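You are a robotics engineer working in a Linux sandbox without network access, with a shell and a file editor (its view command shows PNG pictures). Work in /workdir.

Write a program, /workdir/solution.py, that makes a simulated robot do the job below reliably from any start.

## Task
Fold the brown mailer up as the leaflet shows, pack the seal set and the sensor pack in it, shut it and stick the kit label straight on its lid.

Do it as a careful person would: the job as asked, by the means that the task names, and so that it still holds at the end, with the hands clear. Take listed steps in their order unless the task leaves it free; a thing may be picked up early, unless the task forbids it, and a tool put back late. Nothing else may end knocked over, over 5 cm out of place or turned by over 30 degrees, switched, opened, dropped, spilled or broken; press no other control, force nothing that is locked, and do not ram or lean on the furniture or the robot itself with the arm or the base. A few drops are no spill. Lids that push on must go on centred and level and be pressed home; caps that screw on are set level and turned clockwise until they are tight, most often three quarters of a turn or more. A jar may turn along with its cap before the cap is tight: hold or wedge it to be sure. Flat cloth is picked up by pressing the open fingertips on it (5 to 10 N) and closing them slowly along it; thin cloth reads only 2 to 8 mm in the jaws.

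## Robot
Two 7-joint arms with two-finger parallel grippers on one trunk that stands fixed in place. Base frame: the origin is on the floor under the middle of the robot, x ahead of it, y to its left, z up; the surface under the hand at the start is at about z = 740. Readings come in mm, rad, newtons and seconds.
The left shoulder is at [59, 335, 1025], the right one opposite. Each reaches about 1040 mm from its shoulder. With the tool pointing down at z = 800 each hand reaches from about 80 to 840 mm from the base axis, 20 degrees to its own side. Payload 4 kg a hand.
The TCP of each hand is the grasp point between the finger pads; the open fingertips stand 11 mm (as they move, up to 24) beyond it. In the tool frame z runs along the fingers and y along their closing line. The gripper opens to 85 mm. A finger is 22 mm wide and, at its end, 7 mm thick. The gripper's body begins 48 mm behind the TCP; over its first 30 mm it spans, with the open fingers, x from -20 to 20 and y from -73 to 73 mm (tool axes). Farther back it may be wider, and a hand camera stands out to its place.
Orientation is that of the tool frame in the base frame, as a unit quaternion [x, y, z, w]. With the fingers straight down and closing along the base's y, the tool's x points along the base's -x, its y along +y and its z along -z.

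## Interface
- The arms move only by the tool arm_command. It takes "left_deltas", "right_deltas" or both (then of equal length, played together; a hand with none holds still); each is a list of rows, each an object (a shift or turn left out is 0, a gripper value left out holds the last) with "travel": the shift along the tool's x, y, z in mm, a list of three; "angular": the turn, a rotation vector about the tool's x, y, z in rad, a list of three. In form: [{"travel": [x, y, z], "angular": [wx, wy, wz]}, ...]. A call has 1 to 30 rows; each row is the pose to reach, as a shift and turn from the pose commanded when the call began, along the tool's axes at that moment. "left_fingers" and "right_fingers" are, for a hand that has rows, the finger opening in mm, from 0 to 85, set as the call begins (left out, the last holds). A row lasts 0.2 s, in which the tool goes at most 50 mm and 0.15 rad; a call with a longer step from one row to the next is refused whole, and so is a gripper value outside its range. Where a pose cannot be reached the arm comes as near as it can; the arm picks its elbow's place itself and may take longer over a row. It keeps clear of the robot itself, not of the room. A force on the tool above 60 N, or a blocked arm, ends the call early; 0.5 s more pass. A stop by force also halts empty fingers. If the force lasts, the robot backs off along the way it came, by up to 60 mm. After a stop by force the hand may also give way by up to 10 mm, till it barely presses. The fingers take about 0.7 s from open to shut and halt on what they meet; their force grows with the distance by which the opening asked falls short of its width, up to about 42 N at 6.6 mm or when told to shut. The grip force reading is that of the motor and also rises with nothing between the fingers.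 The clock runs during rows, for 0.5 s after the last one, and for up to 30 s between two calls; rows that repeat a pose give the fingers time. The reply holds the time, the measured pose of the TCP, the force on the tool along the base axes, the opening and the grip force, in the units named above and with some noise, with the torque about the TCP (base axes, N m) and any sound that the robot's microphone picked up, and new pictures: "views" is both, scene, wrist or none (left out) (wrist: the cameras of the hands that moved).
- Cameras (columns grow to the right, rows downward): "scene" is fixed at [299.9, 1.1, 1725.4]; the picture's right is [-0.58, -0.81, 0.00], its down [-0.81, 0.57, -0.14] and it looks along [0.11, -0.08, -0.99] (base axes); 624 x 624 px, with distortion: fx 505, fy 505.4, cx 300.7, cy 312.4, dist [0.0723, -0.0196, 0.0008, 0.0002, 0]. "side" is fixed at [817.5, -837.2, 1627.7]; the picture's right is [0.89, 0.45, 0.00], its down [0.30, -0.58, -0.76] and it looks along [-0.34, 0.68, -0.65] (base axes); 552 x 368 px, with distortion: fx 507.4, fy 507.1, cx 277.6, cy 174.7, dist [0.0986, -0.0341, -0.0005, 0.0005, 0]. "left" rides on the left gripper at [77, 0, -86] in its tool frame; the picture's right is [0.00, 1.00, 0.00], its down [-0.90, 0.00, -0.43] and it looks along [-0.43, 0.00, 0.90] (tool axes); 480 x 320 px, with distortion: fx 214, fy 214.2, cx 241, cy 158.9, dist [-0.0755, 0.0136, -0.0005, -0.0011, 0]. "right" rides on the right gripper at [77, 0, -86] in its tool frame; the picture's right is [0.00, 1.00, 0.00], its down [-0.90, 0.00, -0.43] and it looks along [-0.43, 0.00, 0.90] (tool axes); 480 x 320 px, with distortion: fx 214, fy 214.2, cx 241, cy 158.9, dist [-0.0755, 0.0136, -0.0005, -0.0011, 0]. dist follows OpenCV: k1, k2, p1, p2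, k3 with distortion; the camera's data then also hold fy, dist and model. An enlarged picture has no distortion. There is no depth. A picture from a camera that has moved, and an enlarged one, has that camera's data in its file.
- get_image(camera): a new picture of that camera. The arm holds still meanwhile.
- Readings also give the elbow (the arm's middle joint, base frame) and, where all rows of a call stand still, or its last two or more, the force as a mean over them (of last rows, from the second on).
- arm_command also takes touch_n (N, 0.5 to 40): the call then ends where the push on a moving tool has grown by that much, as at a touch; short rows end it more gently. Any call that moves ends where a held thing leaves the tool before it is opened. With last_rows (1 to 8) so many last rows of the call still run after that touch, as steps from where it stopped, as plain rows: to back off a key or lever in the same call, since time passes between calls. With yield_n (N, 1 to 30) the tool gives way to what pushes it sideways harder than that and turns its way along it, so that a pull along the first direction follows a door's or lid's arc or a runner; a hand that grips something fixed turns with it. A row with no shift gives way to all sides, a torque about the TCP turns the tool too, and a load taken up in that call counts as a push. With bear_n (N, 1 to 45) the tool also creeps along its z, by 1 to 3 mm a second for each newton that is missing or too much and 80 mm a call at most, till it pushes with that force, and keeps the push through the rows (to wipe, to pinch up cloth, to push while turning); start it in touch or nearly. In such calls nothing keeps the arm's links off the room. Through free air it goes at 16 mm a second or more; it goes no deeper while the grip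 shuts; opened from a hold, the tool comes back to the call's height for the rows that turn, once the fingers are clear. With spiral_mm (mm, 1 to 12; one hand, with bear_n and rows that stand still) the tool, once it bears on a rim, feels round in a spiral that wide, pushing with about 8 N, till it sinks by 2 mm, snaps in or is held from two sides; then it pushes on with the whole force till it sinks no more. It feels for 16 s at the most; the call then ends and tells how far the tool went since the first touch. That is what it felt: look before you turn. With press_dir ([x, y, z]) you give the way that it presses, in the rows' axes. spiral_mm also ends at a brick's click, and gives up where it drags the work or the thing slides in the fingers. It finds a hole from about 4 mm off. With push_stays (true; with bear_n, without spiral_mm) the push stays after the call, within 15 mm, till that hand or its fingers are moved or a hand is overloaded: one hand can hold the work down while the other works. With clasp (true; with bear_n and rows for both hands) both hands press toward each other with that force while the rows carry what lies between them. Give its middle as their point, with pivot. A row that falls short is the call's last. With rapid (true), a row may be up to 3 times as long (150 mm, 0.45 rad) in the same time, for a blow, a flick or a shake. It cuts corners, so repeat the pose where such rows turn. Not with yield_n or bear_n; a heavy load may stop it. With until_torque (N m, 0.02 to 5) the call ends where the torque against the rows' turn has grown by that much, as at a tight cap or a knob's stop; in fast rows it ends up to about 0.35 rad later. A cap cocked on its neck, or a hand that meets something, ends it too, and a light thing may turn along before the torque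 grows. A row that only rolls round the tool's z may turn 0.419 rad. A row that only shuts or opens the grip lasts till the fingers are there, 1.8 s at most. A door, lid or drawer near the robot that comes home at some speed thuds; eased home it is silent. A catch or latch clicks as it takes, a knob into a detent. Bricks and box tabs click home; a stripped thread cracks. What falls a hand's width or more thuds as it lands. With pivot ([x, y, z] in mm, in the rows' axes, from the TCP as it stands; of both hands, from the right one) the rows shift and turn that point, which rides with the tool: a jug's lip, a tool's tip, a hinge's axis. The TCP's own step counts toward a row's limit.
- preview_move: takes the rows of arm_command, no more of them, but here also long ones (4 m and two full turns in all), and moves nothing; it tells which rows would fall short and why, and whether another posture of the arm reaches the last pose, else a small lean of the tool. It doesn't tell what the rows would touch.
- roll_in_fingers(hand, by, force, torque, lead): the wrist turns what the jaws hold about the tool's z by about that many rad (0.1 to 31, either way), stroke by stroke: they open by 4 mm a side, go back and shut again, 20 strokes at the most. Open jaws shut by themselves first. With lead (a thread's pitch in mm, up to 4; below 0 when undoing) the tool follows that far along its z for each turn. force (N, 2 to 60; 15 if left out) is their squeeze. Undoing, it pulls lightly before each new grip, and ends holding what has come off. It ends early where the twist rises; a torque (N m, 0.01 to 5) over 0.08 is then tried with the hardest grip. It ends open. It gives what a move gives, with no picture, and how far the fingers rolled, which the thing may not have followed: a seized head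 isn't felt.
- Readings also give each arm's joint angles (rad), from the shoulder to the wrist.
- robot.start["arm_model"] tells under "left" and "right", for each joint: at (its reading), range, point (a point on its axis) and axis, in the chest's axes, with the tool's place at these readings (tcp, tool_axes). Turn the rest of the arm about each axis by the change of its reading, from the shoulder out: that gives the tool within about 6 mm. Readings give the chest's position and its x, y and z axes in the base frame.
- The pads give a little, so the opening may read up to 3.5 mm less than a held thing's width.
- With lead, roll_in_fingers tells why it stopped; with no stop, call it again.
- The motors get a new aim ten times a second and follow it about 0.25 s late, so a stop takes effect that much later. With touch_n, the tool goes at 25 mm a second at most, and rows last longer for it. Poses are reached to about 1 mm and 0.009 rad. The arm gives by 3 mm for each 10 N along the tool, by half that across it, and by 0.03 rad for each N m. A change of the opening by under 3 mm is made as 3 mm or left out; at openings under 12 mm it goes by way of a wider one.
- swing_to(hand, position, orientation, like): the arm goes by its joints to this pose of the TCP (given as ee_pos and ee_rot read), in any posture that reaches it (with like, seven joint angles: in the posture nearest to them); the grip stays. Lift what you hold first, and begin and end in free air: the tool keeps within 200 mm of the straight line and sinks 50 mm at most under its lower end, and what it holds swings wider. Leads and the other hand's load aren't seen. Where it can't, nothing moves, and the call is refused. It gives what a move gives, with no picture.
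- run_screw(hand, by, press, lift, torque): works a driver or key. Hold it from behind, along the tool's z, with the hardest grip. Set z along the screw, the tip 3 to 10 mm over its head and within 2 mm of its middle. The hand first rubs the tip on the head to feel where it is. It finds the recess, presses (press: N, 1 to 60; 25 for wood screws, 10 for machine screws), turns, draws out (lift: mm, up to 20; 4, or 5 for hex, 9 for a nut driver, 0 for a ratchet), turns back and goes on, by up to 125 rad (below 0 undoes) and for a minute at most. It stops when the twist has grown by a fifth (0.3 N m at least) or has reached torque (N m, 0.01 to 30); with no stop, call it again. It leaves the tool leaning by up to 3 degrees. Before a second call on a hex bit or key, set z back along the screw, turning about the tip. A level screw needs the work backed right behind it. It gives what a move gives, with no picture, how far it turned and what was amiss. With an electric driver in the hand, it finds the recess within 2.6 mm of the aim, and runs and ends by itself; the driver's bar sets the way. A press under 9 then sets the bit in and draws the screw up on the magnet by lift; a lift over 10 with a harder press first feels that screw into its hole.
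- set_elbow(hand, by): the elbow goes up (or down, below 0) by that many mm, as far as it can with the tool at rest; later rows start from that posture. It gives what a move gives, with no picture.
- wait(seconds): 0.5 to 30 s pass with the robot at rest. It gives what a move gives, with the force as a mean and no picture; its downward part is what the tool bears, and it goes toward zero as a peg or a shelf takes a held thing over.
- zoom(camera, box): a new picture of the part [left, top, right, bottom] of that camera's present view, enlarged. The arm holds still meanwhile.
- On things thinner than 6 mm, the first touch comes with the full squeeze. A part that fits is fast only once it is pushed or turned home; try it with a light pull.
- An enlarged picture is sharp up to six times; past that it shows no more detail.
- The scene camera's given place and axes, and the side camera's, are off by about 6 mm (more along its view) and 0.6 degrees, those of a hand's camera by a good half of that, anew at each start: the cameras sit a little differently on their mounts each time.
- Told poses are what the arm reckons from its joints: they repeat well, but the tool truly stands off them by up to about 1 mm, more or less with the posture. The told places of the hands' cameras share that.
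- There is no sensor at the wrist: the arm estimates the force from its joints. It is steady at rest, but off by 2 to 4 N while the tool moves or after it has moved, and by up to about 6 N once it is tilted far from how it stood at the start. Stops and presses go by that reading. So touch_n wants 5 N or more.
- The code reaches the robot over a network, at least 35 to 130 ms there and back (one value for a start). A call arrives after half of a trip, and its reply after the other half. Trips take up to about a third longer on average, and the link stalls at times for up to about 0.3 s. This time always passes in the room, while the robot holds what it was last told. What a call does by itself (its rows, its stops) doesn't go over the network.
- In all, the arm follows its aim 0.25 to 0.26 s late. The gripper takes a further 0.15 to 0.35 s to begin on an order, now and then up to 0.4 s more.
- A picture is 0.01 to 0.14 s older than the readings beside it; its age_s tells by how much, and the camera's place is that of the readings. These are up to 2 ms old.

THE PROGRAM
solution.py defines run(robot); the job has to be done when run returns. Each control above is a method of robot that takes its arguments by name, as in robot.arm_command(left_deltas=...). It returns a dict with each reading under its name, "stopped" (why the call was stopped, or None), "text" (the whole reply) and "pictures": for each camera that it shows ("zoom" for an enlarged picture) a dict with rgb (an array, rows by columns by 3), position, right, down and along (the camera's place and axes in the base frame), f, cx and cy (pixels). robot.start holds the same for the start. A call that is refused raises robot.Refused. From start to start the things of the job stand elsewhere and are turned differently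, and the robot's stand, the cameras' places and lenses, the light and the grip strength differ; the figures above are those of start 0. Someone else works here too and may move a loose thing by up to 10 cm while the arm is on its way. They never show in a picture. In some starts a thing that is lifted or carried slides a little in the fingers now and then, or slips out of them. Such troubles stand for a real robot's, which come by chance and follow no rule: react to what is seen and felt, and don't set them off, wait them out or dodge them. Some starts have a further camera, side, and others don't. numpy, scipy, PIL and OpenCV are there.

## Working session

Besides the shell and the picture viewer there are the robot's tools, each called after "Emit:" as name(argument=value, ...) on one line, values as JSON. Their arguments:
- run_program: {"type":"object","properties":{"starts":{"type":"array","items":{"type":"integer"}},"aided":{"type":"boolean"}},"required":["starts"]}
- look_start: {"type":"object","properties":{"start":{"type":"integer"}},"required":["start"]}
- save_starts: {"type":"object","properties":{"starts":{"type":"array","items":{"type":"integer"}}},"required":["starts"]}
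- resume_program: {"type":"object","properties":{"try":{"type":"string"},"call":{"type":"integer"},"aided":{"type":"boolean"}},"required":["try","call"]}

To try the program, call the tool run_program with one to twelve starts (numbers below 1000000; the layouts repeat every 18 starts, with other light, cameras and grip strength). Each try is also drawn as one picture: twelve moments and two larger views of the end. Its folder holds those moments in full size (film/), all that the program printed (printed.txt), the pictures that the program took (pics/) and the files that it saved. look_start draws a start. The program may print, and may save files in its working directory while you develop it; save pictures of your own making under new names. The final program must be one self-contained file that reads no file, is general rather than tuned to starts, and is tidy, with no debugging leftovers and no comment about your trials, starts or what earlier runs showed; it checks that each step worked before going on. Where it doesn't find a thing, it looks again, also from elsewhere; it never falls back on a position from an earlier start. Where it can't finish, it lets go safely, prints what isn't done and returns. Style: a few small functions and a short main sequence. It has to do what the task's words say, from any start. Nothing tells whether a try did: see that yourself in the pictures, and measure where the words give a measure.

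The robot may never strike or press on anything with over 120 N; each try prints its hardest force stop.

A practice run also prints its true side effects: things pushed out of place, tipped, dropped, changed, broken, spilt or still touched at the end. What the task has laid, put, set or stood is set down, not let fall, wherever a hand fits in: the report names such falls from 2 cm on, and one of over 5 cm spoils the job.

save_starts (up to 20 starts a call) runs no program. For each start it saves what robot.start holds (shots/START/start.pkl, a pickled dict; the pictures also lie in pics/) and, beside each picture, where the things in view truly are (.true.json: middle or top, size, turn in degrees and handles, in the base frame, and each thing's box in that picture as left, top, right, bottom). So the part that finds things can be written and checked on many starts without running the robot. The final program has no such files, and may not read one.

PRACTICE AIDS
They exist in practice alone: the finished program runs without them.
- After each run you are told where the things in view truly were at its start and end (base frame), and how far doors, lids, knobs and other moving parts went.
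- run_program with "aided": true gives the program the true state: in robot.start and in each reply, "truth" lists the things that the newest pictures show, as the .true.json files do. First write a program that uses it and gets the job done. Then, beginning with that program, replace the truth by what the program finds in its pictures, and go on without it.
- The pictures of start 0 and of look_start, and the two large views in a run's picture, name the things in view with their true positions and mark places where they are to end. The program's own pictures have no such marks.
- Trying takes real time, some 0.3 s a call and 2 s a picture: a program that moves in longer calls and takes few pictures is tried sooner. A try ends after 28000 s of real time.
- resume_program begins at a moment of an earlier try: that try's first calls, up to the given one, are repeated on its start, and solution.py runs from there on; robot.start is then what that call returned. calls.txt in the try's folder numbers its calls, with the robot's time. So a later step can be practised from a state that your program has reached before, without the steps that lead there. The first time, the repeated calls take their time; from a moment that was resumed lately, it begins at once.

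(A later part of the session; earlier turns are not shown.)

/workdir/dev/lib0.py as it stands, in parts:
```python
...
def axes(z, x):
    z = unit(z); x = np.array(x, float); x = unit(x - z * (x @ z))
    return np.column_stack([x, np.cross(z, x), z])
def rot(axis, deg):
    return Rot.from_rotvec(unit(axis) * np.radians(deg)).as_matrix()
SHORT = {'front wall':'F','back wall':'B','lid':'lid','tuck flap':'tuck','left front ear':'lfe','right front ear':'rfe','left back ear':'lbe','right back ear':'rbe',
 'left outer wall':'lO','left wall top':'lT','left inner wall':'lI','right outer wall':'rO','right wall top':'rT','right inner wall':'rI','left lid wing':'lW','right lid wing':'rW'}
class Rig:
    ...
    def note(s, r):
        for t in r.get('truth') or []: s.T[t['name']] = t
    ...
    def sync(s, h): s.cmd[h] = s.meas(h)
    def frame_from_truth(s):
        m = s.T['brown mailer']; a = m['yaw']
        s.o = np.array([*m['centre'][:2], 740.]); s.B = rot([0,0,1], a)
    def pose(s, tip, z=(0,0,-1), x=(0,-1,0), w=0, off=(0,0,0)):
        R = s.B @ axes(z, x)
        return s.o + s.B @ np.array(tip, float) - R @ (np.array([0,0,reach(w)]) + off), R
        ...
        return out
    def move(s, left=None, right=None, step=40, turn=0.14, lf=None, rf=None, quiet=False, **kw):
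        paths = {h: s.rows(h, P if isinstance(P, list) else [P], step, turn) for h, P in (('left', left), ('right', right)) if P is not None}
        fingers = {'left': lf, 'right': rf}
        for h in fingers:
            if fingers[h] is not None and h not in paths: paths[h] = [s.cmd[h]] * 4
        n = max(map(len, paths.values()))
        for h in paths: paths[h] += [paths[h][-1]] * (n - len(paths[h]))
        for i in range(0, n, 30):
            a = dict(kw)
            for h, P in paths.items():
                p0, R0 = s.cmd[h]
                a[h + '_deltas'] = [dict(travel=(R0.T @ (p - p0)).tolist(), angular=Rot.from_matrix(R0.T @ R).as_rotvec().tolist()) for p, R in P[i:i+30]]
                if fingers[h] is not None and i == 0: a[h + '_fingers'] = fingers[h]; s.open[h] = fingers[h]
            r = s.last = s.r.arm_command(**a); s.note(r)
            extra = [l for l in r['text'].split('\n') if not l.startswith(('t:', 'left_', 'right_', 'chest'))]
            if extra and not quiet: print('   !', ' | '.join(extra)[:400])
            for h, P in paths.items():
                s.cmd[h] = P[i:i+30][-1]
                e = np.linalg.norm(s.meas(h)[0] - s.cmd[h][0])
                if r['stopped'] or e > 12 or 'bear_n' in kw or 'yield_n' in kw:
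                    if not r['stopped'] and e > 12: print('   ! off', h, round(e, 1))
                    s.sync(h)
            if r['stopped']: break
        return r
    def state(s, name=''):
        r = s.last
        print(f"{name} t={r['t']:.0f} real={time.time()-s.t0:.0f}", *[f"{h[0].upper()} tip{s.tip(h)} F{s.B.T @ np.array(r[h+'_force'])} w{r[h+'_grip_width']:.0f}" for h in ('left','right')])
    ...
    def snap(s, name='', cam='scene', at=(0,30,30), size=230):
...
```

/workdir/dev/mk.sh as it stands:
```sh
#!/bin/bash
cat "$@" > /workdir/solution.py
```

View /workdir/tmp/sheet.png

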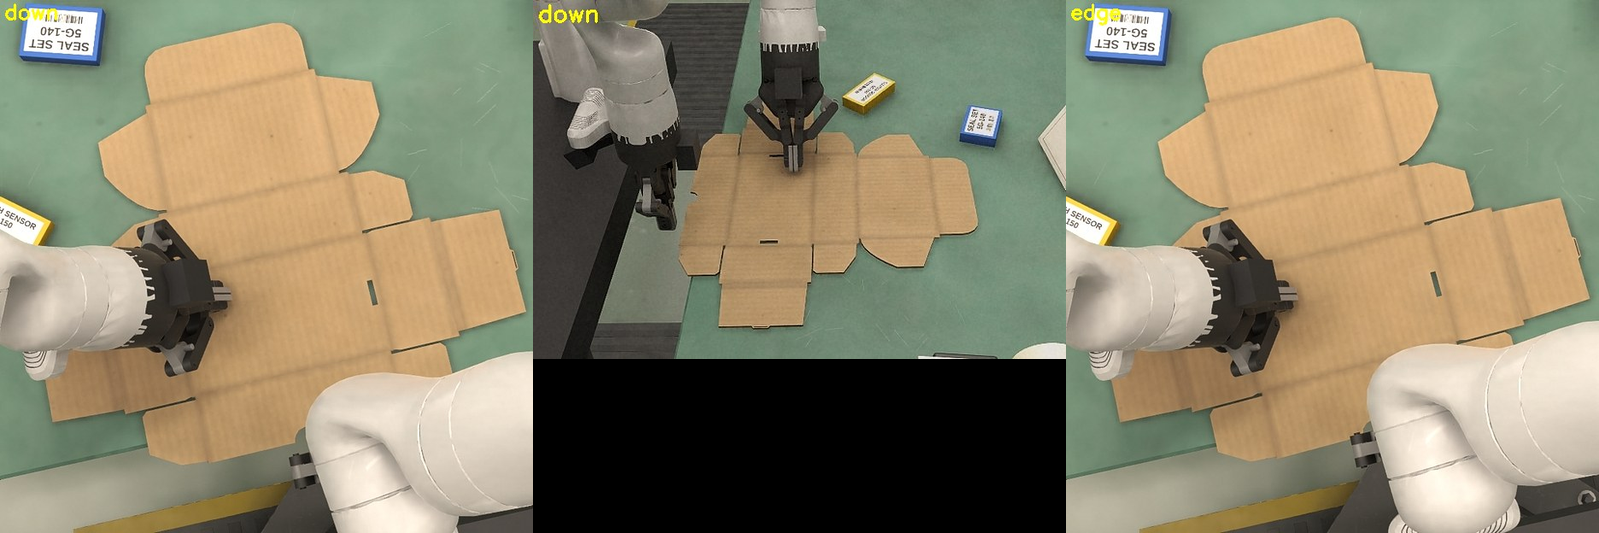

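```bash
cd /workdir/dev; sed -i "s/if not l.startswith(('t:', 'left_', 'right_', 'chest'))\]/if not l.startswith(('t:', 'left_', 'right_', 'chest')) and 'joints allow' not in l]/; s/' | '.join(extra)\[:400\]/' | '.join(extra).replace('the force on the tool changed by as much as was asked; the commanded pose now lies on the row\\\\'s line, as far along as the tool got','touch')[:400]/" lib0.py; grep -n "extra" lib0.py
cat > e2.py <<'E'
def run(robot):
    g = Rig(robot); g.frame_from_truth()
    zl = rot([0,1,0], -35) @ [0,0,-1]   # left hand leans to -u
    L = lambda z: g.pose([-60, 35, z], z=zl, x=[-1,0,0], off=(11,0,0))
    # right: leading lower edge of the fingertip at (v, z)
    def Rp(v, z, lean=0):
        zz = rot([1,0,0], lean) @ [0,0,-1]
        return g.pose([45, v, z], z=zz, x=[0,-1,0], off=(-11,0,0))
    g.move(left=L(60), right=Rp(-120, 60), lf=0, rf=0)
    g.move(left=L(8), right=Rp(-120, 8))
    g.move(left=L(-2.5), right=Rp(-115, 0.8), step=3); g.state('hold')
    def arc(deg, r):
        a = np.radians(deg); return Rp(-51.5 - r*np.cos(a), 1.2 + r*np.sin(a))
    g.move(right=arc(0, 55), step=2); g.state('edge')
    g.move(right=[arc(d, 54.5) for d in range(2, 31, 2)]); g.state('30')
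    g.snap('30', 'side', size=150)
    g.move(right=[arc(d, 54.5) for d in range(32, 61, 2)]); g.state('60')
    g.snap('60', 'side', size=150)
    g.move(right=[arc(60, 70), Rp(-125, 60)]); g.state('free')
    g.snap('free', 'side', size=150)
    robot.wait(seconds=10); g.snap('free+10', 'side', size=150)
    # push with the leading edge on the outer face
    for top in (75, 90, 105, 120, 135):
        def push(deg, r=42):
            a = np.radians(deg); lean = max(0, deg - 80)
            return Rp(-51.5 - r*np.cos(a) - 1.4*np.sin(a), 1.4 + r*np.sin(a) - 1.4*np.cos(a), lean=min(deg,0))
        a0 = 15
        def push2(deg, r=42):
            a = np.radians(deg); lean = float(np.clip(100 - deg, 0, 60))
            return Rp(-51.5 - r*np.cos(a) - 1.4*np.sin(a), 1.4 + r*np.sin(a) - 1.4*np.cos(a), lean=lean)
        g.move(right=[Rp(-125, 30, 45)] + [push2(d) for d in range(30, top + 1, 5)]); g.state(f'{top}')
        g.snap(f'{top}', 'side', size=150)
        g.move(right=[push2(d) for d in range(top, 29, -15)] + [Rp(-125, 30, 45)])
        g.snap(f'free {top}', 'side', size=150)
E
./mk.sh lib0.py e2.py
```

```text
58:            extra = [l for l in r['text'].split('\n') if not l.startswith(('t:', 'left_', 'right_', 'chest')) and 'joints allow' not in l]
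59:            if extra and not quiet: print('   !', ' | '.join(extra).replace('the force on the tool changed by as much as was asked; the commanded pose now lies on the row\'s line, as far along as the tool got','touch')[:400])
```

Emit:
run_program(starts=[15], aided=true)

```text
start 15: the program crashed; ended at 5 s after 4 calls; force stops 0; side effects: none; picture: runs/004_start15/film.png
truly, at the start (base frame, mm): brown mailer middle [472.0, -23.0, 741.0], turned -107.0 degrees; seal set middle [433.0, 320.0, 748.0], turned -65.0 degrees; brown mailer inside top [476.0, -24.0, 743.0], turned -107.0 degrees; sensor pack middle [667.0, 178.0, 748.0], turned 58.0 degrees; kit label middle [580.0, -322.0, 815.0], turned -102.0 degrees; brown mailer right back ear middle [517.0, -148.0, 741.0], turned to 0.0 degrees (shut 90.0, open 0.0); brown mailer right lid wing middle [597.0, -161.0, 741.0], turned to 0.0 degrees (shut 90.0, open 0.0); brown mailer right outer wall middle [439.0, -135.0, 741.0], turned to -0.0 degrees (shut 90.0, open 0.0); brown mailer right wall top middle [430.0, -165.0, 741.0], turned to -0.0 degrees (shut 90.0, open 0.0); brown mailer right inner wall middle [421.0, -195.0, 741.0], turned to -0.0 degrees (shut 90.0, open 0.0); brown mailer back wall middle [549.0, -45.0, 741.0], turned to -0.0 degrees (shut 90.0, open 0.0); brown mailer lid middle [624.0, -68.0, 741.0], turned to -0.0 degrees (shut 90.0, open 0.0); brown mailer right front ear middle [367.0, -103.0, 741.0], turned to -0.0 degrees (shut 90.0, open 0.0); label dispenser middle [663.0, -340.0, 797.0], turned -102.0 degrees; brown mailer tuck flap middle [696.0, -89.0, 741.0], turned to -0.0 degrees (shut 90.0, open 0.0); brown mailer front wall middle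 [396.0, 0.0, 741.0], turned to 0.0 degrees (shut 90.0, open 0.0)
truly, at the end (base frame, mm): brown mailer middle [472.0, -23.0, 741.0], turned -107.0 degrees; seal set middle [433.0, 320.0, 748.0], turned -65.0 degrees; brown mailer inside top [476.0, -24.0, 743.0], turned -107.0 degrees; sensor pack middle [667.0, 178.0, 748.0], turned 58.0 degrees; kit label middle [580.0, -322.0, 815.0], turned -102.0 degrees; brown mailer front wall middle [396.0, 0.0, 741.0], turned to 0.0 degrees (shut 90.0, open 0.0); brown mailer right front ear middle [367.0, -103.0, 741.0], turned to -0.0 degrees (shut 90.0, open 0.0); brown mailer left outer wall middle [506.0, 90.0, 741.0], turned to -0.0 degrees (shut 90.0, open 0.0); brown mailer left wall top middle [515.0, 120.0, 741.0], turned to -0.0 degrees (shut 90.0, open 0.0); brown mailer right outer wall middle [439.0, -135.0, 741.0], turned to -0.0 degrees (shut 90.0, open 0.0); brown mailer left front ear middle [428.0, 103.0, 741.0], turned to -0.0 degrees (shut 90.0, open 0.0); brown mailer left back ear middle [578.0, 58.0, 741.0], turned to 0.0 degrees (shut 90.0, open 0.0); brown mailer left inner wall middle [524.0, 150.0, 741.0], turned to -0.0 degrees (shut 90.0, open 0.0); brown mailer right wall top middle [430.0, -165.0, 741.0], turned to -0.0 degrees (shut 90.0, open 0.0); brown mailer right inner wall middle [421.0, -195.0, 741.0], turned to -0.0 degrees (shut 90.0, open 0.0); brown mailer back wall middle [549.0, -45.0, 741.0], turned to -0.0 degrees (shut 90.0, open 0.0)
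truly, parts that move: brown mailer right back ear turns from 90 (shut) to 0 (open) degrees: 0 at the start, 0 to 0 on the way, 0 at the end; brown mailer right lid wing turns from 90 (shut) to 0 (open) degrees: 0 at the start, 0 to 0 on the way, 0 at the end; brown mailer right outer wall turns from 90 (shut) to 0 (open) degrees: -0 at the start, -0 to -0 on the way, -0 at the end; brown mailer right wall top turns from 90 (shut) to 0 (open) degrees: -0 at the start, -0 to -0 on the way, -0 at the end; brown mailer right inner wall turns from 90 (shut) to 0 (open) degrees: -0 at the start, -0 to -0 on the way, -0 at the end; brown mailer back wall turns from 90 (shut) to 0 (open) degrees: -0 at the start, -0 to -0 on the way, -0 at the end; brown mailer lid turns from 90 (shut) to 0 (open) degrees: -0 at the start, -0 to -0 on the way, -0 at the end; brown mailer right front ear turns from 90 (shut) to 0 (open) degrees: -0 at the start, -0 to -0 on the way, -0 at the end
   ! left hand out of reach, approached as far as the arm can: row 11 (row 11: joint 7 at its end (1 is at the shoulder); short by 17.0 mm and 0.105 rad)
   ! off left 85.5
   ! left hand out of reach, approached as far as the arm can: row 1 (row 1: joint 7 at its end (1 is at the shoulder); short by 30.0 mm and 0.122 rad)
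   ! off left 128.3
   ! off right 25.7
   ! left hand out of reach, approached as far as the arm can: row 2 (row 2: joint 7 at its end (1 is at the shoulder); short by 4.0 mm and 0.017 rad)
   ! off left 87.6
   ! off right 28.4
Traceback (most recent call last):
  File "solution.py", line 96, in run
    g.move(left=L(-2.5), right=Rp(-115, 0.8), step=3); g.state('hold')
    ~~~~~~^^^^^^^^^^^^^^^^^^^^^^^^^^^^^^^^^^^^^^^^^^^
  File "solution.py", line 57, in move
    r = s.last = s.r.arm_command(**a); s.note(r)
                 ~~~~~~~~~~~~~~~^^^^^
Refused: row 1 steps farther than a row can; nothing moved
```

```bash
cd /workdir/dev; pip list 2>/dev/null | head -30; python3 - <<'E'
import pickle,numpy as np
for i in (0,5,8,15,17):
    s=pickle.load(open(f'/workdir/shots/{i}/start.pkl','rb'))
    print(i,s['left_joint angles'],s['right_joint angles'])
E
cat >> lib0.py <<'E'
    def swing(s, h, pose, like=None):
        p, R = pose
        a = dict(hand=h, position=p.tolist(), orientation=Rot.from_matrix(R).as_quat().tolist())
        if like is not None: a['like'] = list(like)
        r = s.last = s.r.swing_to(**a); s.note(r); s.sync(h)
        print('   swing', h, r[h + '_joint angles'], r['stopped'], f"t={r['t']}")
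E
sed -i "s/def move(s, left=None, right=None, step=40, turn=0.14/def move(s, left=None, right=None, step=35, turn=0.12/" lib0.py
python3 - <<'E'
s=open('/workdir/dev/e2.py').read()
s=s.replace("    g.move(left=L(60), right=Rp(-120, 60), lf=0, rf=0)\n","    g.move(lf=0, rf=0); g.swing('left', L(200), [0,0.5,0,2,0,0.7,-1.5]); g.swing('right', Rp(-120,200), [0,0.5,0,2,0,0.7,1.5])\n")
open('/workdir/dev/e2.py','w').write(s)
E
./mk.sh lib0.py e2.py
```

```text
0 [-0.22, 0.442, -0.693, 1.489, 0.286, 1.316, 2.644] [-0.077, 0.562, -0.721, 1.384, 0.368, 1.33, 2.489]
5 [-0.482, 0.593, -1.225, 1.429, 0.555, 1.501, 2.417] [-0.209, 0.567, -0.843, 1.473, 0.431, 1.293, 2.47]
8 [0.632, 0.539, 1.129, 1.496, -0.49, 1.414, -2.623] [0.044, 0.588, -0.677, 1.227, 0.356, 1.442, 2.463]
15 [-0.072, 0.218, -0.557, 1.532, 0.115, 1.422, 2.649] [-0.038, 0.536, -0.665, 1.335, 0.326, 1.379, 2.522]
17 [-0.073, 0.559, 0.675, 1.431, -0.353, 1.272, -2.361] [0.773, 0.405, -0.056, 1.513, 0.024, 1.223, 2.311]
```

Emit:
run_program(starts=[15], aided=true)

```text
start 15: the program ran to its end; ended at 84 s after 35 calls; force stops 0; side effects: sk box is still touched; picture: runs/005_start15/film.png
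truly, at the start (base frame, mm): brown mailer middle [472.0, -23.0, 741.0], turned -107.0 degrees; seal set middle [433.0, 320.0, 748.0], turned -65.0 degrees; brown mailer inside top [476.0, -24.0, 743.0], turned -107.0 degrees; sensor pack middle [667.0, 178.0, 748.0], turned 58.0 degrees; kit label middle [580.0, -322.0, 815.0], turned -102.0 degrees; brown mailer right back ear middle [517.0, -148.0, 741.0], turned to 0.0 degrees (shut 90.0, open 0.0); brown mailer right lid wing middle [597.0, -161.0, 741.0], turned to 0.0 degrees (shut 90.0, open 0.0); brown mailer right outer wall middle [439.0, -135.0, 741.0], turned to -0.0 degrees (shut 90.0, open 0.0); brown mailer right wall top middle [430.0, -165.0, 741.0], turned to -0.0 degrees (shut 90.0, open 0.0); brown mailer right inner wall middle [421.0, -195.0, 741.0], turned to -0.0 degrees (shut 90.0, open 0.0); brown mailer back wall middle [549.0, -45.0, 741.0], turned to -0.0 degrees (shut 90.0, open 0.0); brown mailer lid middle [624.0, -68.0, 741.0], turned to -0.0 degrees (shut 90.0, open 0.0); brown mailer right front ear middle [367.0, -103.0, 741.0], turned to -0.0 degrees (shut 90.0, open 0.0); label dispenser middle [663.0, -340.0, 797.0], turned -102.0 degrees; brown mailer tuck flap middle [696.0, -89.0, 741.0], turned to -0.0 degrees (shut 90.0, open 0.0); brown mailer front wall middle [396.0, 0.0, 741.0], turned to 0.0 degrees (shut 90.0, open 0.0)
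truly, at the end (base frame, mm): brown mailer middle [474.0, -24.0, 741.0], turned -106.0 degrees; seal set middle [433.0, 320.0, 748.0], turned -65.0 degrees; brown mailer inside top [478.0, -25.0, 743.0], turned -106.0 degrees; sensor pack middle [667.0, 178.0, 748.0], turned 58.0 degrees; kit label middle [580.0, -322.0, 815.0], turned -102.0 degrees; brown mailer left back ear middle [579.0, 58.0, 742.0], turned to 0.0 degrees (shut 90.0, open 0.0); brown mailer left outer wall middle [506.0, 89.0, 742.0], turned to 0.0 degrees (shut 90.0, open 0.0); brown mailer back wall middle [551.0, -45.0, 741.0], turned to 0.0 degrees (shut 90.0, open 0.0); brown mailer front wall middle [397.0, -2.0, 742.0], turned to -0.0 degrees (shut 90.0, open 0.0); brown mailer left wall top middle [515.0, 120.0, 742.0], turned to -0.0 degrees (shut 90.0, open 0.0); brown mailer right front ear middle [369.0, -106.0, 742.0], turned to 0.0 degrees (shut 90.0, open 0.0); brown mailer left inner wall middle [523.0, 149.0, 742.0], turned to -0.0 degrees (shut 90.0, open 0.0); brown mailer left front ear middle [428.0, 101.0, 742.0], turned to 0.0 degrees (shut 90.0, open 0.0); brown mailer left lid wing middle [654.0, 27.0, 742.0], turned to 0.0 degrees (shut 90.0, open 0.0); brown mailer lid middle [627.0, -67.0, 742.0], turned to -0.0 degrees (shut 90.0, open 0.0); brown mailer right outer wall middle [442.0, -136.0, 742.0], turned to 0.0 degrees (shut 90.0, open 0.0)
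truly, parts that move: brown mailer right back ear turns from 90 (shut) to 0 (open) degrees: 0 at the start, 0 to 0 on the way, 0 at the end; brown mailer right lid wing turns from 90 (shut) to 0 (open) degrees: 0 at the start, 0 to 0 on the way, 0 at the end; brown mailer right outer wall turns from 90 (shut) to 0 (open) degrees: -0 at the start, -0 to -0 on the way, 0 at the end; brown mailer right wall top turns from 90 (shut) to 0 (open) degrees: -0 at the start, -0 to -0 on the way, -0 at the end; brown mailer right inner wall turns from 90 (shut) to 0 (open) degrees: -0 at the start, -0 to -0 on the way, -0 at the end; brown mailer back wall turns from 90 (shut) to 0 (open) degrees: -0 at the start, -0 to -0 on the way, 0 at the end; brown mailer lid turns from 90 (shut) to 0 (open) degrees: -0 at the start, -0 to -0 on the way, -0 at the end; brown mailer right front ear turns from 90 (shut) to 0 (open) degrees: -0 at the start, -0 to -0 on the way, 0 at the end
   swing left [0.194, 0.648, -0.091, 1.396, -0.606, 1.192, -1.283] None t=14.2
   swing right [0.503, 0.358, -0.442, 1.737, 0.169, 1.087, 1.843] None t=16.9
hold t=20 real=13 L tip[-51.7  35.2   8.8] F[-1.7 -2.8  7.5] w0 R tip[  44.7 -125.9    0.3] F[-0.1  0.6  0.3] w0
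edge t=22 real=15 L tip[-51.6  35.7   8.8] F[-1.5 -2.2  7.6] w0 R tip[  45.1 -117.6    0.8] F[-0.2 -1.1 -0.1] w0
30 t=25 real=18 L tip[-51.2  36.1   8.6] F[-1.3 -1.8  7.2] w0 R tip[  44.3 -108.9   28.7] F[ 0.5  0.6 -1. ] w0
  [30] base[-0.6  1.9  1. ] yaw-106.0 tilt0 F=1
60 t=29 real=23 L tip[-51.1  36.1   8.6] F[-1.3 -1.8  7.4] w0 R tip[ 45.1 -89.4  48.3] F[ 0.6  0.9 -0.9] w0
  [60] base[0.4 2.2 1. ] yaw-106.0 tilt0 F=1
free t=30 real=25 L tip[-51.1  36.1   8.6] F[-1.3 -1.6  7.3] w0 R tip[  45.4 -136.    59.5] F[ 0.1  1.4 -0.3] w0
  [free] base[0.4 2.2 1. ] yaw-106.0 tilt0 F=1
  [free+10] base[0.4 2.2 1. ] yaw-106.0 tilt0 F=1
75 t=46 real=39 L tip[-51.2  36.3   8.6] F[-1.2 -1.8  7.3] w0 R tip[ 44.  -73.1  37.5] F[ 0.2 -0.3 -1.2] w0
  [75] base[0.4 2.2 1. ] yaw-106.0 tilt0 F=-0
  [free 75] base[0.4 2.2 1. ] yaw-106.0 tilt0 F=-0
90 t=52 real=48 L tip[-51.2  36.3   8.6] F[-1.2 -1.8  7.2] w0 R tip[ 43.8 -63.1  41.7] F[ 1.7  0.8 -0.3] w0
  [90] base[0.4 2.2 1. ] yaw-106.0 tilt0 F=-0
  [free 90] base[0.4 2.2 1. ] yaw-106.0 tilt0 F=-0
105 t=60 real=59 L tip[-51.2  36.3   8.6] F[-1.1 -1.8  7.2] w0 R tip[ 44.5 -52.9  42.5] F[ 0.5  1.  -0.4] w0
  [105] base[0.4 2.2 1. ] yaw-106.0 tilt0 F=-0
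  [free 105] base[0.4 2.2 1. ] yaw-106.0 tilt0 F=-0
120 t=69 real=70 L tip[-51.2  36.4   8.6] F[-1.1 -1.7  7.2] w0 R tip[ 44.6 -42.   38.3] F[ 0.5 -0.4 -0.7] w0
  [120] base[0.4 2.2 1. ] yaw-106.0 tilt0 F=-0
  [free 120] base[0.4 2.2 1. ] yaw-106.0 tilt0 F=-0
135 t=79 real=83 L tip[-51.1  36.4   8.6] F[-1.  -1.6  7. ] w0 R tip[ 45.  -33.7  31.6] F[-0.9  1.7  2.2] w0
  [135] base[0.4 2.2 1. ] yaw-106.0 tilt0 F=-0
  [free 135] base[0.4 2.2 1. ] yaw-106.0 tilt0 F=-0
```

```bash
cd /workdir/dev; cat >> lib0.py <<'E'
    def angles(s):
        return {v: s.T['brown mailer ' + k]['now'] for k, v in SHORT.items() if 'brown mailer ' + k in s.T}
E
cat > e3.py <<'E'
def run(robot):
    g = Rig(robot); g.frame_from_truth()
    zl = axes([0.4,-0.45,-1],[0,1,0])[:,2]
    L = lambda z: g.pose([20, 15, z], z=zl, x=[-0.5,1,0], off=(11,0,0))
    def Rp(v, z, lean=0):
        zz = rot([1,0,0], lean) @ [0,0,-1]
        return g.pose([28, v, z], z=zz, x=[0,-1,0], off=(-11,0,0))
    g.move(lf=0, rf=0); g.swing('left', L(200), [0,0.5,0,2,0,0.7,-1.5]); g.swing('right', Rp(-120,200), [0,0.5,0,2,0,0.7,1.5])
    g.move(left=L(12), right=Rp(-120, 8))
    g.move(left=L(-5), right=Rp(-115, 0.8), step=3); g.state('hold')
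    def arc(deg, r, z0=1.2, lean=0):
        a = np.radians(deg); return Rp(-51.5 - r*np.cos(a), z0 + r*np.sin(a), lean)
    ok = False
    for over, z0, lean in ((2, 0.8, 0), (3.5, 0.3, 0), (3.5, 1.2, 3), (5, 0.5, 0), (5, 1.5, 3)):
        g.move(right=[Rp(-115, 20), Rp(-115, z0, lean)])
        g.move(right=arc(0, 56.2 - over, z0, lean), step=2); g.state(f'edge {over} {z0} {lean}')
        g.move(right=[arc(d, 56.2 - over, z0, lean) for d in range(1, 11, 1)]); g.state('10')
        g.snap('10', 'side', size=130)
        if g.angles()['F'] > 5: ok = True; break
        g.move(right=Rp(-115, 20)); g.frame_from_truth()
    if not ok: return
    g.move(right=[arc(d, 56.2 - over, z0, lean) for d in range(12, 31, 2)]); g.state('30')
    g.snap('30', 'side', size=130)
    g.move(right=[arc(d, 56.2 - over, z0, lean) for d in range(32, 51, 2)]); g.state('50')
    g.snap('50', 'side', size=130)
    g.move(right=[arc(50, 70), Rp(-125, 60)]); g.state('free')
    g.snap('free', 'side', size=130)
E
./mk.sh lib0.py e3.py
```

```text
(no output)
```

Emit:
run_program(starts=[15], aided=true)

```text
start 15: the program ran to its end; ended at 50 s after 31 calls; force stops 0; side effects: sk box is still touched; picture: runs/006_start15/film.png
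truly, at the start (base frame, mm): brown mailer middle [472.0, -23.0, 741.0], turned -107.0 degrees; seal set middle [433.0, 320.0, 748.0], turned -65.0 degrees; brown mailer inside top [476.0, -24.0, 743.0], turned -107.0 degrees; sensor pack middle [667.0, 178.0, 748.0], turned 58.0 degrees; kit label middle [580.0, -322.0, 815.0], turned -102.0 degrees; brown mailer right back ear middle [517.0, -148.0, 741.0], turned to 0.0 degrees (shut 90.0, open 0.0); brown mailer right lid wing middle [597.0, -161.0, 741.0], turned to 0.0 degrees (shut 90.0, open 0.0); brown mailer right outer wall middle [439.0, -135.0, 741.0], turned to -0.0 degrees (shut 90.0, open 0.0); brown mailer right wall top middle [430.0, -165.0, 741.0], turned to -0.0 degrees (shut 90.0, open 0.0); brown mailer right inner wall middle [421.0, -195.0, 741.0], turned to -0.0 degrees (shut 90.0, open 0.0); brown mailer back wall middle [549.0, -45.0, 741.0], turned to -0.0 degrees (shut 90.0, open 0.0); brown mailer lid middle [624.0, -68.0, 741.0], turned to -0.0 degrees (shut 90.0, open 0.0); brown mailer right front ear middle [367.0, -103.0, 741.0], turned to -0.0 degrees (shut 90.0, open 0.0); label dispenser middle [663.0, -340.0, 797.0], turned -102.0 degrees; brown mailer tuck flap middle [696.0, -89.0, 741.0], turned to -0.0 degrees (shut 90.0, open 0.0); brown mailer front wall middle [396.0, 0.0, 741.0], turned to 0.0 degrees (shut 90.0, open 0.0)
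truly, at the end (base frame, mm): brown mailer middle [478.0, -25.0, 741.0], turned -106.0 degrees; seal set middle [433.0, 320.0, 748.0], turned -65.0 degrees; brown mailer inside top [482.0, -26.0, 743.0], turned -106.0 degrees; sensor pack middle [667.0, 178.0, 748.0], turned 58.0 degrees; kit label middle [580.0, -322.0, 815.0], turned -102.0 degrees; brown mailer front wall middle [401.0, -4.0, 742.0], turned to 0.5 degrees (shut 90.0, open 0.0); brown mailer back wall middle [555.0, -46.0, 741.0], turned to 0.0 degrees (shut 90.0, open 0.0); brown mailer right front ear middle [374.0, -107.0, 742.0], turned to 0.0 degrees (shut 90.0, open 0.0); brown mailer right outer wall middle [447.0, -138.0, 742.0], turned to 0.0 degrees (shut 90.0, open 0.0); brown mailer right back ear middle [525.0, -149.0, 742.0], turned to 0.0 degrees (shut 90.0, open 0.0); brown mailer left outer wall middle [510.0, 88.0, 742.0], turned to 0.1 degrees (shut 90.0, open 0.0); brown mailer right wall top middle [438.0, -168.0, 742.0], turned to -0.0 degrees (shut 90.0, open 0.0); brown mailer left back ear middle [583.0, 57.0, 742.0], turned to 0.0 degrees (shut 90.0, open 0.0); brown mailer lid middle [631.0, -68.0, 742.0], turned to -0.0 degrees (shut 90.0, open 0.0); brown mailer left front ear middle [431.0, 100.0, 742.0], turned to 0.0 degrees (shut 90.0, open 0.0); brown mailer left wall top middle [518.0, 118.0, 742.0], turned to -0.0 degrees (shut 90.0, open 0.0)
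truly, parts that move: brown mailer right back ear turns from 90 (shut) to 0 (open) degrees: 0 at the start, 0 to 0 on the way, 0 at the end; brown mailer right lid wing turns from 90 (shut) to 0 (open) degrees: 0 at the start, 0 to 0 on the way, 0 at the end; brown mailer right outer wall turns from 90 (shut) to 0 (open) degrees: -0 at the start, -0 to -0 on the way, 0 at the end; brown mailer right wall top turns from 90 (shut) to 0 (open) degrees: -0 at the start, -0 to -0 on the way, -0 at the end; brown mailer right inner wall turns from 90 (shut) to 0 (open) degrees: -0 at the start, -0 to -0 on the way, -0 at the end; brown mailer back wall turns from 90 (shut) to 0 (open) degrees: -0 at the start, -0 to -0 on the way, 0 at the end; brown mailer lid turns from 90 (shut) to 0 (open) degrees: -0 at the start, -0 to -0 on the way, -0 at the end; brown mailer right front ear turns from 90 (shut) to 0 (open) degrees: -0 at the start, -0 to -0 on the way, 0 at the end
   swing left [0.387, 0.944, -0.304, 0.796, -0.22, 1.714, -0.73] None t=12.6
   swing right [0.527, 0.394, -0.447, 1.688, 0.185, 1.105, 1.822] None t=15.4
hold t=19 real=8 L tip[23.   7.   7.7] F[-2.5 -4.8 11.8] w0 R tip[  27.4 -125.6    1.3] F[0.  0.2 0.3] w0
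edge 2 0.8 0 t=22 real=10 L tip[23.7  8.   7.5] F[-2.1 -1.7 12.1] w0 R tip[  27.5 -117.7    1.4] F[-0.1 -3.2 -0.1] w0
10 t=24 real=12 L tip[23.7  8.   7.4] F[-2.  -1.6 12.1] w0 R tip[  27.5 -115.5   10.4] F[-0.1 -0.  -1.4] w0
  [10] base[-0.3  1.   1. ] yaw-107.0 tilt0 F=0
edge 3.5 0.3 0 t=28 real=16 L tip[24.   8.2  7.6] F[-1.3  1.7 11.4] w0 R tip[  27.3 -117.5    1.2] F[ 1.7 -4.4  1.1] w0
10 t=30 real=18 L tip[24.1  8.4  7.7] F[-1.1  1.8 11.6] w0 R tip[  27.4 -114.     9.8] F[ 1.   1.8 -0.9] w0
  [10] base[0.4 2.2 1. ] yaw-106.0 tilt0 F=1
edge 3.5 1.2 3 t=34 real=21 L tip[23.8  6.4  7.6] F[-0.7  2.9 11.4] w0 R tip[  27.7 -118.8    0.5] F[ 1.3 -4.3  3.2] w0
10 t=36 real=23 L tip[23.9  6.8  7.6] F[-0.3  3.7 11.4] w0 R tip[  27.2 -113.7   10.1] F[2.2 1.6 0.4] w0
  [10] base[-0.3  1.   1. ] yaw-106.0 tilt0 F=1
edge 5 0.5 0 t=40 real=27 L tip[23.9  6.6  7.6] F[ 0.6  4.2 10.6] w0 R tip[  27.8 -117.8    0.2] F[ 1.2 -6.8  0.4] w0
10 t=43 real=29 L tip[24.   6.8  7.6] F[ 0.6  4.2 11.3] w0 R tip[  27.7 -112.1    9.3] F[0.9 1.5 0. ] w0
  [10] base[0.7 1.2 1. ] yaw-106.0 tilt0 F=0
edge 5 1.5 3 t=47 real=33 L tip[23.1  5.7  7.6] F[ 0.3  4.8 10.1] w0 R tip[  27.5 -117.7    0.6] F[-0.1 -6.3 -0.5] w0
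10 t=49 real=35 L tip[23.   5.6  7.6] F[-0.3  3.9 10.9] w0 R tip[  27.9 -112.6   10. ] F[ 1.1  0.3 -1.7] w0
  [10] base[-0.3  1.   1. ] yaw-106.0 tilt0 F=0
```

```bash
cd /workdir/dev; cat > e4.py <<'E'
def run(robot):
    g = Rig(robot); g.frame_from_truth()
    zl = axes([0.6,-0.45,-1],[0,1,0])[:,2]
    L = lambda z: g.pose([-10, 15, z], z=zl, x=[-0.5,1,0], off=(11,0,0))
    def Rp(v, z, lean=50):   # upper edge of the fingertip at (v, z)
        zz = rot([1,0,0], lean) @ [0,0,-1]
        return g.pose([45, v, z], z=zz, x=[0,1,0.3], off=(11,0,0))
    g.move(lf=0, rf=0); g.swing('left', L(200), [0,0.5,0,2,0,0.7,-1.5]); g.swing('right', Rp(-100,150), [0,0.5,0,2,0,0.7,-0.5])
    g.move(left=L(12), right=[Rp(-115, 40), Rp(-115, -8), Rp(-100, -8)])
    g.move(left=L(-5), step=3); g.state('hold')
    g.snap('0', 'side', size=150)
    for z in (-5, -2, 1, 4, 8, 14):
        g.move(right=[Rp(-100, z)] + [Rp(-100, z)] * 2, step=2); g.state(f'z {z}'); g.snap(f'z {z}', 'side', size=150)
    def push(deg, r=45):
        a = np.radians(deg)
        return Rp(-51.5 - r*np.cos(a) - 1.4*np.sin(a), 1.4 + r*np.sin(a) - 1.4*np.cos(a))
    for top in (30, 60, 90, 110, 130, 150):
        g.move(right=[push(d) for d in range(20, top + 1, 5)] + [push(top)] * 2); g.state(f'{top}')
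        g.snap(f'{top}', 'side', size=150)
        g.move(right=[push(d) for d in range(top, 19, -10)] + ([Rp(-100, 0)] if top < 70 else [])); 
        g.snap(f'free {top}', 'side', size=150)
    robot.wait(seconds=20); g.snap('later', 'side', size=150)
E
./mk.sh lib0.py e4.py
```

```text
(no output)
```

Emit:
run_program(starts=[8], aided=true)

```text
start 8: the program crashed; ended at 9 s after 3 calls; force stops 0; side effects: none; picture: runs/007_start8/film.png
truly, at the start (base frame, mm): brown mailer middle [366.0, 74.0, 741.0], turned -89.0 degrees; seal set middle [653.0, 215.0, 748.0], turned 74.0 degrees; brown mailer inside top [370.0, 74.0, 743.0], turned -89.0 degrees; sensor pack middle [493.0, 295.0, 748.0], turned -128.0 degrees; kit label middle [525.0, -258.0, 815.0], turned -95.0 degrees; label dispenser middle [610.0, -265.0, 797.0], turned -95.0 degrees; brown mailer right lid wing middle [526.0, -21.0, 741.0], turned to 0.0 degrees (shut 90.0, open 0.0); brown mailer right back ear middle [446.0, -32.0, 741.0], turned to 0.0 degrees (shut 90.0, open 0.0); brown mailer right inner wall middle [368.0, -106.0, 741.0], turned to -0.0 degrees (shut 90.0, open 0.0); brown mailer left lid wing middle [523.0, 174.0, 741.0], turned to 0.0 degrees (shut 90.0, open 0.0); brown mailer right wall top middle [368.0, -75.0, 741.0], turned to -0.0 degrees (shut 90.0, open 0.0); brown mailer left inner wall middle [363.0, 254.0, 741.0], turned to -0.0 degrees (shut 90.0, open 0.0); brown mailer left back ear middle [443.0, 183.0, 741.0], turned to 0.0 degrees (shut 90.0, open 0.0); brown mailer right outer wall middle [367.0, -43.0, 741.0], turned to -0.0 degrees (shut 90.0, open 0.0); brown mailer left wall top middle [364.0, 223.0, 741.0],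 turned to -0.0 degrees (shut 90.0, open 0.0); brown mailer lid middle [524.0, 76.0, 741.0], turned to -0.0 degrees (shut 90.0, open 0.0)
truly, at the end (base frame, mm): brown mailer middle [366.0, 74.0, 741.0], turned -89.0 degrees; seal set middle [653.0, 215.0, 748.0], turned 74.0 degrees; brown mailer inside top [370.0, 74.0, 743.0], turned -89.0 degrees; sensor pack middle [493.0, 295.0, 748.0], turned -128.0 degrees; kit label middle [525.0, -258.0, 815.0], turned -95.0 degrees; brown mailer back wall middle [446.0, 75.0, 741.0], turned to -0.0 degrees (shut 90.0, open 0.0); brown mailer front wall middle [286.0, 73.0, 741.0], turned to -0.0 degrees (shut 90.0, open 0.0); brown mailer left outer wall middle [364.0, 191.0, 741.0], turned to -0.0 degrees (shut 90.0, open 0.0); brown mailer left back ear middle [443.0, 183.0, 741.0], turned to 0.0 degrees (shut 90.0, open 0.0); brown mailer left front ear middle [286.0, 180.0, 741.0], turned to -0.0 degrees (shut 90.0, open 0.0); brown mailer left wall top middle [364.0, 223.0, 741.0], turned to -0.0 degrees (shut 90.0, open 0.0); brown mailer right outer wall middle [367.0, -43.0, 741.0], turned to -0.0 degrees (shut 90.0, open 0.0); brown mailer right back ear middle [446.0, -32.0, 741.0], turned to 0.0 degrees (shut 90.0, open 0.0); brown mailer lid middle [524.0, 76.0, 741.0], turned to -0.0 degrees (shut 90.0, open 0.0); brown mailer right front ear middle [289.0, -34.0, 741.0], turned to -0.0 degrees (shut 90.0, open 0.0); brown mailer left inner wall middle [363.0, 254.0, 741.0], turned to -0.0 degrees (shut 90.0, open 0.0)
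truly, parts that move: brown mailer right lid wing turns from 90 (shut) to 0 (open) degrees: 0 at the start, 0 to 0 on the way, 0 at the end; brown mailer right back ear turns from 90 (shut) to 0 (open) degrees: 0 at the start, 0 to 0 on the way, 0 at the end; brown mailer right inner wall turns from 90 (shut) to 0 (open) degrees: -0 at the start, -0 to -0 on the way, -0 at the end; brown mailer left lid wing turns from 90 (shut) to 0 (open) degrees: 0 at the start, 0 to 0 on the way, 0 at the end; brown mailer right wall top turns from 90 (shut) to 0 (open) degrees: -0 at the start, -0 to -0 on the way, -0 at the end; brown mailer left inner wall turns from 90 (shut) to 0 (open) degrees: -0 at the start, -0 to -0 on the way, -0 at the end; brown mailer left back ear turns from 90 (shut) to 0 (open) degrees: 0 at the start, 0 to 0 on the way, 0 at the end; brown mailer right outer wall turns from 90 (shut) to 0 (open) degrees: -0 at the start, -0 to -0 on the way, -0 at the end
   swing left [-0.297, 0.583, -0.749, 1.735, -0.264, 1.134, -0.646] None t=8.6
Traceback (most recent call last):
  File "solution.py", line 101, in run
    g.move(lf=0, rf=0); g.swing('left', L(200), [0,0.5,0,2,0,0.7,-1.5]); g.swing('right', Rp(-100,150), [0,0.5,0,2,0,0.7,-0.5])
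                                                                         ~~~~~~~^^^^^^^^^^^^^^^^^^^^^^^^^^^^^^^^^^^^^^^^^^^^^^^
  File "solution.py", line 90, in swing
    r = s.last = s.r.swing_to(**a); s.note(r); s.sync(h)
                 ~~~~~~~~~~~~^^^^^
Refused: it found no way there; nothing moved
```

```bash
cd /workdir/dev; python3 - <<'E'
s=open('/workdir/dev/e4.py').read()
s=s.replace("lean=50","lean=25").replace("g.swing('right', Rp(-100,150), [0,0.5,0,2,0,0.7,-0.5])","g.swing('right', Rp(-100,100), [0,0.5,0,2,0,0.7,-0.5])")
s=s.replace("Rp(-115, -8), Rp(-100, -8)]","Rp(-120, -14), Rp(-102, -14)]").replace("for z in (-5, -2, 1, 4, 8, 14):","for z in (-11, -8, -5, -2, 2, 8):").replace("[Rp(-100, z)] + [Rp(-100, z)] * 2","[Rp(-102, z)] * 3")
s=s.replace("[Rp(-100, 0)]","[Rp(-110, 0)]")
open('/workdir/dev/e4.py','w').write(s)
E
./mk.sh lib0.py e4.py
```

```text
(no output)
```

Emit:
run_program(starts=[8], aided=true)

```text
start 8: the program ran to its end; ended at 97 s after 45 calls; force stops 0; side effects: sk box is still touched; picture: runs/008_start8/film.png
truly, at the start (base frame, mm): brown mailer middle [366.0, 74.0, 741.0], turned -89.0 degrees; seal set middle [653.0, 215.0, 748.0], turned 74.0 degrees; brown mailer inside top [370.0, 74.0, 743.0], turned -89.0 degrees; sensor pack middle [493.0, 295.0, 748.0], turned -128.0 degrees; kit label middle [525.0, -258.0, 815.0], turned -95.0 degrees; label dispenser middle [610.0, -265.0, 797.0], turned -95.0 degrees; brown mailer right lid wing middle [526.0, -21.0, 741.0], turned to 0.0 degrees (shut 90.0, open 0.0); brown mailer right back ear middle [446.0, -32.0, 741.0], turned to 0.0 degrees (shut 90.0, open 0.0); brown mailer right inner wall middle [368.0, -106.0, 741.0],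 turned to -0.0 degrees (shut 90.0, open 0.0); brown mailer left lid wing middle [523.0, 174.0, 741.0], turned to 0.0 degrees (shut 90.0, open 0.0); brown mailer right wall top middle [368.0, -75.0, 741.0], turned to -0.0 degrees (shut 90.0, open 0.0); brown mailer left inner wall middle [363.0, 254.0, 741.0], turned to -0.0 degrees (shut 90.0, open 0.0); brown mailer left back ear middle [443.0, 183.0, 741.0], turned to 0.0 degrees (shut 90.0, open 0.0); brown mailer right outer wall middle [367.0, -43.0, 741.0], turned to -0.0 degrees (shut 90.0, open 0.0); brown mailer left wall top middle [364.0, 223.0, 741.0], turned to -0.0 degrees (shut 90.0, open 0.0); brown mailer lid middle [524.0, 76.0, 741.0], turned to -0.0 degrees (shut 90.0, open 0.0)
truly, at the end (base frame, mm): brown mailer middle [370.0, 73.0, 741.0], turned -88.0 degrees; seal set middle [653.0, 215.0, 748.0], turned 74.0 degrees; brown mailer inside top [374.0, 73.0, 743.0], turned -88.0 degrees; sensor pack middle [493.0, 295.0, 748.0], turned -128.0 degrees; kit label middle [525.0, -258.0, 815.0], turned -95.0 degrees; brown mailer front wall middle [311.0, 70.0, 769.0], turned to 74.5 degrees (shut 90.0, open 0.0); brown mailer back wall middle [450.0, 76.0, 742.0], turned to 0.1 degrees (shut 90.0, open 0.0); brown mailer right front ear middle [315.0, -37.0, 767.0], turned to -0.9 degrees (shut 90.0, open 0.0); brown mailer left outer wall middle [365.0, 190.0, 741.0], turned to 0.0 degrees (shut 90.0, open 0.0); brown mailer left back ear middle [444.0, 184.0, 742.0], turned to 0.0 degrees (shut 90.0, open 0.0); brown mailer left front ear middle [306.0, 178.0, 767.0], turned to -0.9 degrees (shut 90.0, open 0.0); brown mailer left wall top middle [363.0, 222.0, 742.0], turned to -0.0 degrees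 (shut 90.0, open 0.0); brown mailer right outer wall middle [375.0, -44.0, 742.0], turned to 0.1 degrees (shut 90.0, open 0.0); brown mailer right back ear middle [453.0, -31.0, 742.0], turned to 0.0 degrees (shut 90.0, open 0.0); brown mailer lid middle [528.0, 80.0, 742.0], turned to -0.1 degrees (shut 90.0, open 0.0); brown mailer right wall top middle [376.0, -76.0, 742.0], turned to -0.0 degrees (shut 90.0, open 0.0)
truly, parts that move: brown mailer right lid wing turns from 90 (shut) to 0 (open) degrees: 0 at the start, 0 to 0 on the way, 0 at the end; brown mailer right back ear turns from 90 (shut) to 0 (open) degrees: 0 at the start, 0 to 0 on the way, 0 at the end; brown mailer right inner wall turns from 90 (shut) to 0 (open) degrees: -0 at the start, -0 to -0 on the way, -0 at the end; brown mailer left lid wing turns from 90 (shut) to 0 (open) degrees: 0 at the start, 0 to 0 on the way, 0 at the end; brown mailer right wall top turns from 90 (shut) to 0 (open) degrees: -0 at the start, -0 to -0 on the way, -0 at the end; brown mailer left inner wall turns from 90 (shut) to 0 (open) degrees: -0 at the start, -0 to -0 on the way, -0 at the end; brown mailer left back ear turns from 90 (shut) to 0 (open) degrees: 0 at the start, 0 to 0 on the way, 0 at the end; brown mailer right outer wall turns from 90 (shut) to 0 (open) degrees: -0 at the start, -0 to 0.2 on the way, 0.1 at the end
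.749, 1.735, -0.264, 1.134, -0.646] None t=8.6
   swing right [1.501, 0.461, 0.117, 2.107, 0.698, 0.609, -1.963] None t=22.1
hold t=26 real=12 L tip[-6.3  6.1  8.2] F[-0.9 -4.8 20.8] w0 R tip[  44.1 -112.2  -18.7] F[-0.5 -0.3 -0.5] w0
  [0] base[0. 0. 1.] yaw-89.0 tilt0 F=0
z -11 t=28 real=14 L tip[-6.3  6.1  8.2] F[-1.  -4.3 20.9] w0 R tip[  44.  -112.5  -16.2] F[-0.4 -2.3 -1.3] w0
  [z -11] base[0. 0. 1.] yaw-89.0 tilt0 F=1
z -8 t=29 real=16 L tip[-6.2  6.2  8.2] F[-1.  -4.6 20.8] w0 R tip[  44.  -112.2  -12.8] F[-0.5 -2.2 -2.7] w0
  [z -8] base[0. 0. 1.] yaw-89.0 tilt0 F=4
z -5 t=31 real=17 L tip[-6.2  6.2  8.2] F[-0.8 -4.3 20.9] w0 R tip[  44.1 -112.2  -10. ] F[-0.8 -1.9 -3.4] w0
  [z -5] base[0. 1. 1.] yaw-89.0 tilt0 F=6
z -2 t=32 real=19 L tip[-6.2  6.3  8.2] F[-0.9 -4.3 21. ] w0 R tip[  44.3 -112.4   -7.3] F[-0.9 -1.9 -3.9] w0
  [z -2] base[0. 1. 1.] yaw-89.0 tilt0 F=9
z 2 t=34 real=21 L tip[-6.1  6.3  8.2] F[-0.7 -4.1 20.9] w0 R tip[  44.9 -112.6   -3.9] F[-0.  -1.  -3.6] w0
  [z 2] base[0. 1. 1.] yaw-89.0 tilt0 F=11
z 8 t=35 real=23 L tip[-5.9  6.6  8.2] F[-0.7 -3.9 20.7] w0 R tip[  44.7 -113.1    2.1] F[ 0.2 -2.8 -3.9] w0
  [z 8] base[0. 1. 1.] yaw-89.0 tilt0 F=14
30 t=37 real=25 L tip[-5.8  8.6  8. ] F[-0.6 -1.2 19.7] w0 R tip[  45.1 -103.8   16.9] F[ 2.9 -6.8 -2.7] w0
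  [30] base[1.1 3.  1. ] yaw-88.0 tilt0 F=30
  [free 30] base[1.1 3.  1. ] yaw-88.0 tilt0 F=12
60 t=41 real=30 L tip[-5.7  8.9  8. ] F[-0.3 -0.6 19.5] w0 R tip[ 44.1 -88.1  34.7] F[ 1.4 -4.6 -1.3] w0
  [60] base[1.1 4.  1. ] yaw-88.0 tilt0 F=54
  [free 60] base[1.1 4.  1. ] yaw-88.0 tilt0 F=25
90 t=47 real=36 L tip[-5.7  9.   8. ] F[-0.1 -0.6 19.5] w0 R tip[ 43.6 -64.6  42.3] F[-1.2 -4.  -0.1] w0
  [90] base[1.1 4.  1. ] yaw-88.0 tilt0 F=82
  [free 90] base[1.1 4.  1. ] yaw-88.0 tilt0 F=41
110 t=54 real=45 L tip[-5.6  9.   8. ] F[-0.  -0.7 19.5] w0 R tip[ 43.7 -47.9  40.6] F[-0.3 -2.4  2. ] w0
  [110] base[1.1 4.  1. ] yaw-88.0 tilt0 F=103
  [free 110] base[1.1 4.  1. ] yaw-88.0 tilt0 F=52
130 t=63 real=53 L tip[-5.6  8.9  8. ] F[-0.  -0.5 19.3] w0 R tip[ 43.9 -34.2  33.7] F[-0.5 -2.6  2.5] w0
  [130] base[1.1 4.  1. ] yaw-88.0 tilt0 F=123
  [free 130] base[1.1 4.  1. ] yaw-88.0 tilt0 F=64
150 t=72 real=65 L tip[-5.6  8.9  8. ] F[ 0.2 -0.5 19.5] w0 R tip[ 44.1 -24.1  23.8] F[ 1.2 -6.2  7.9] w0
  [150] base[1.1 4.  1. ] yaw-88.0 tilt0 F=142 lfe=-14 rfe=-14
  [free 150] base[1.1 4.  1. ] yaw-88.0 tilt0 F=74 lfe=-1 rfe=-1
  [later] base[1.1 4.  1. ] yaw-88.0 tilt0 F=74 lfe=-1 rfe=-1
```

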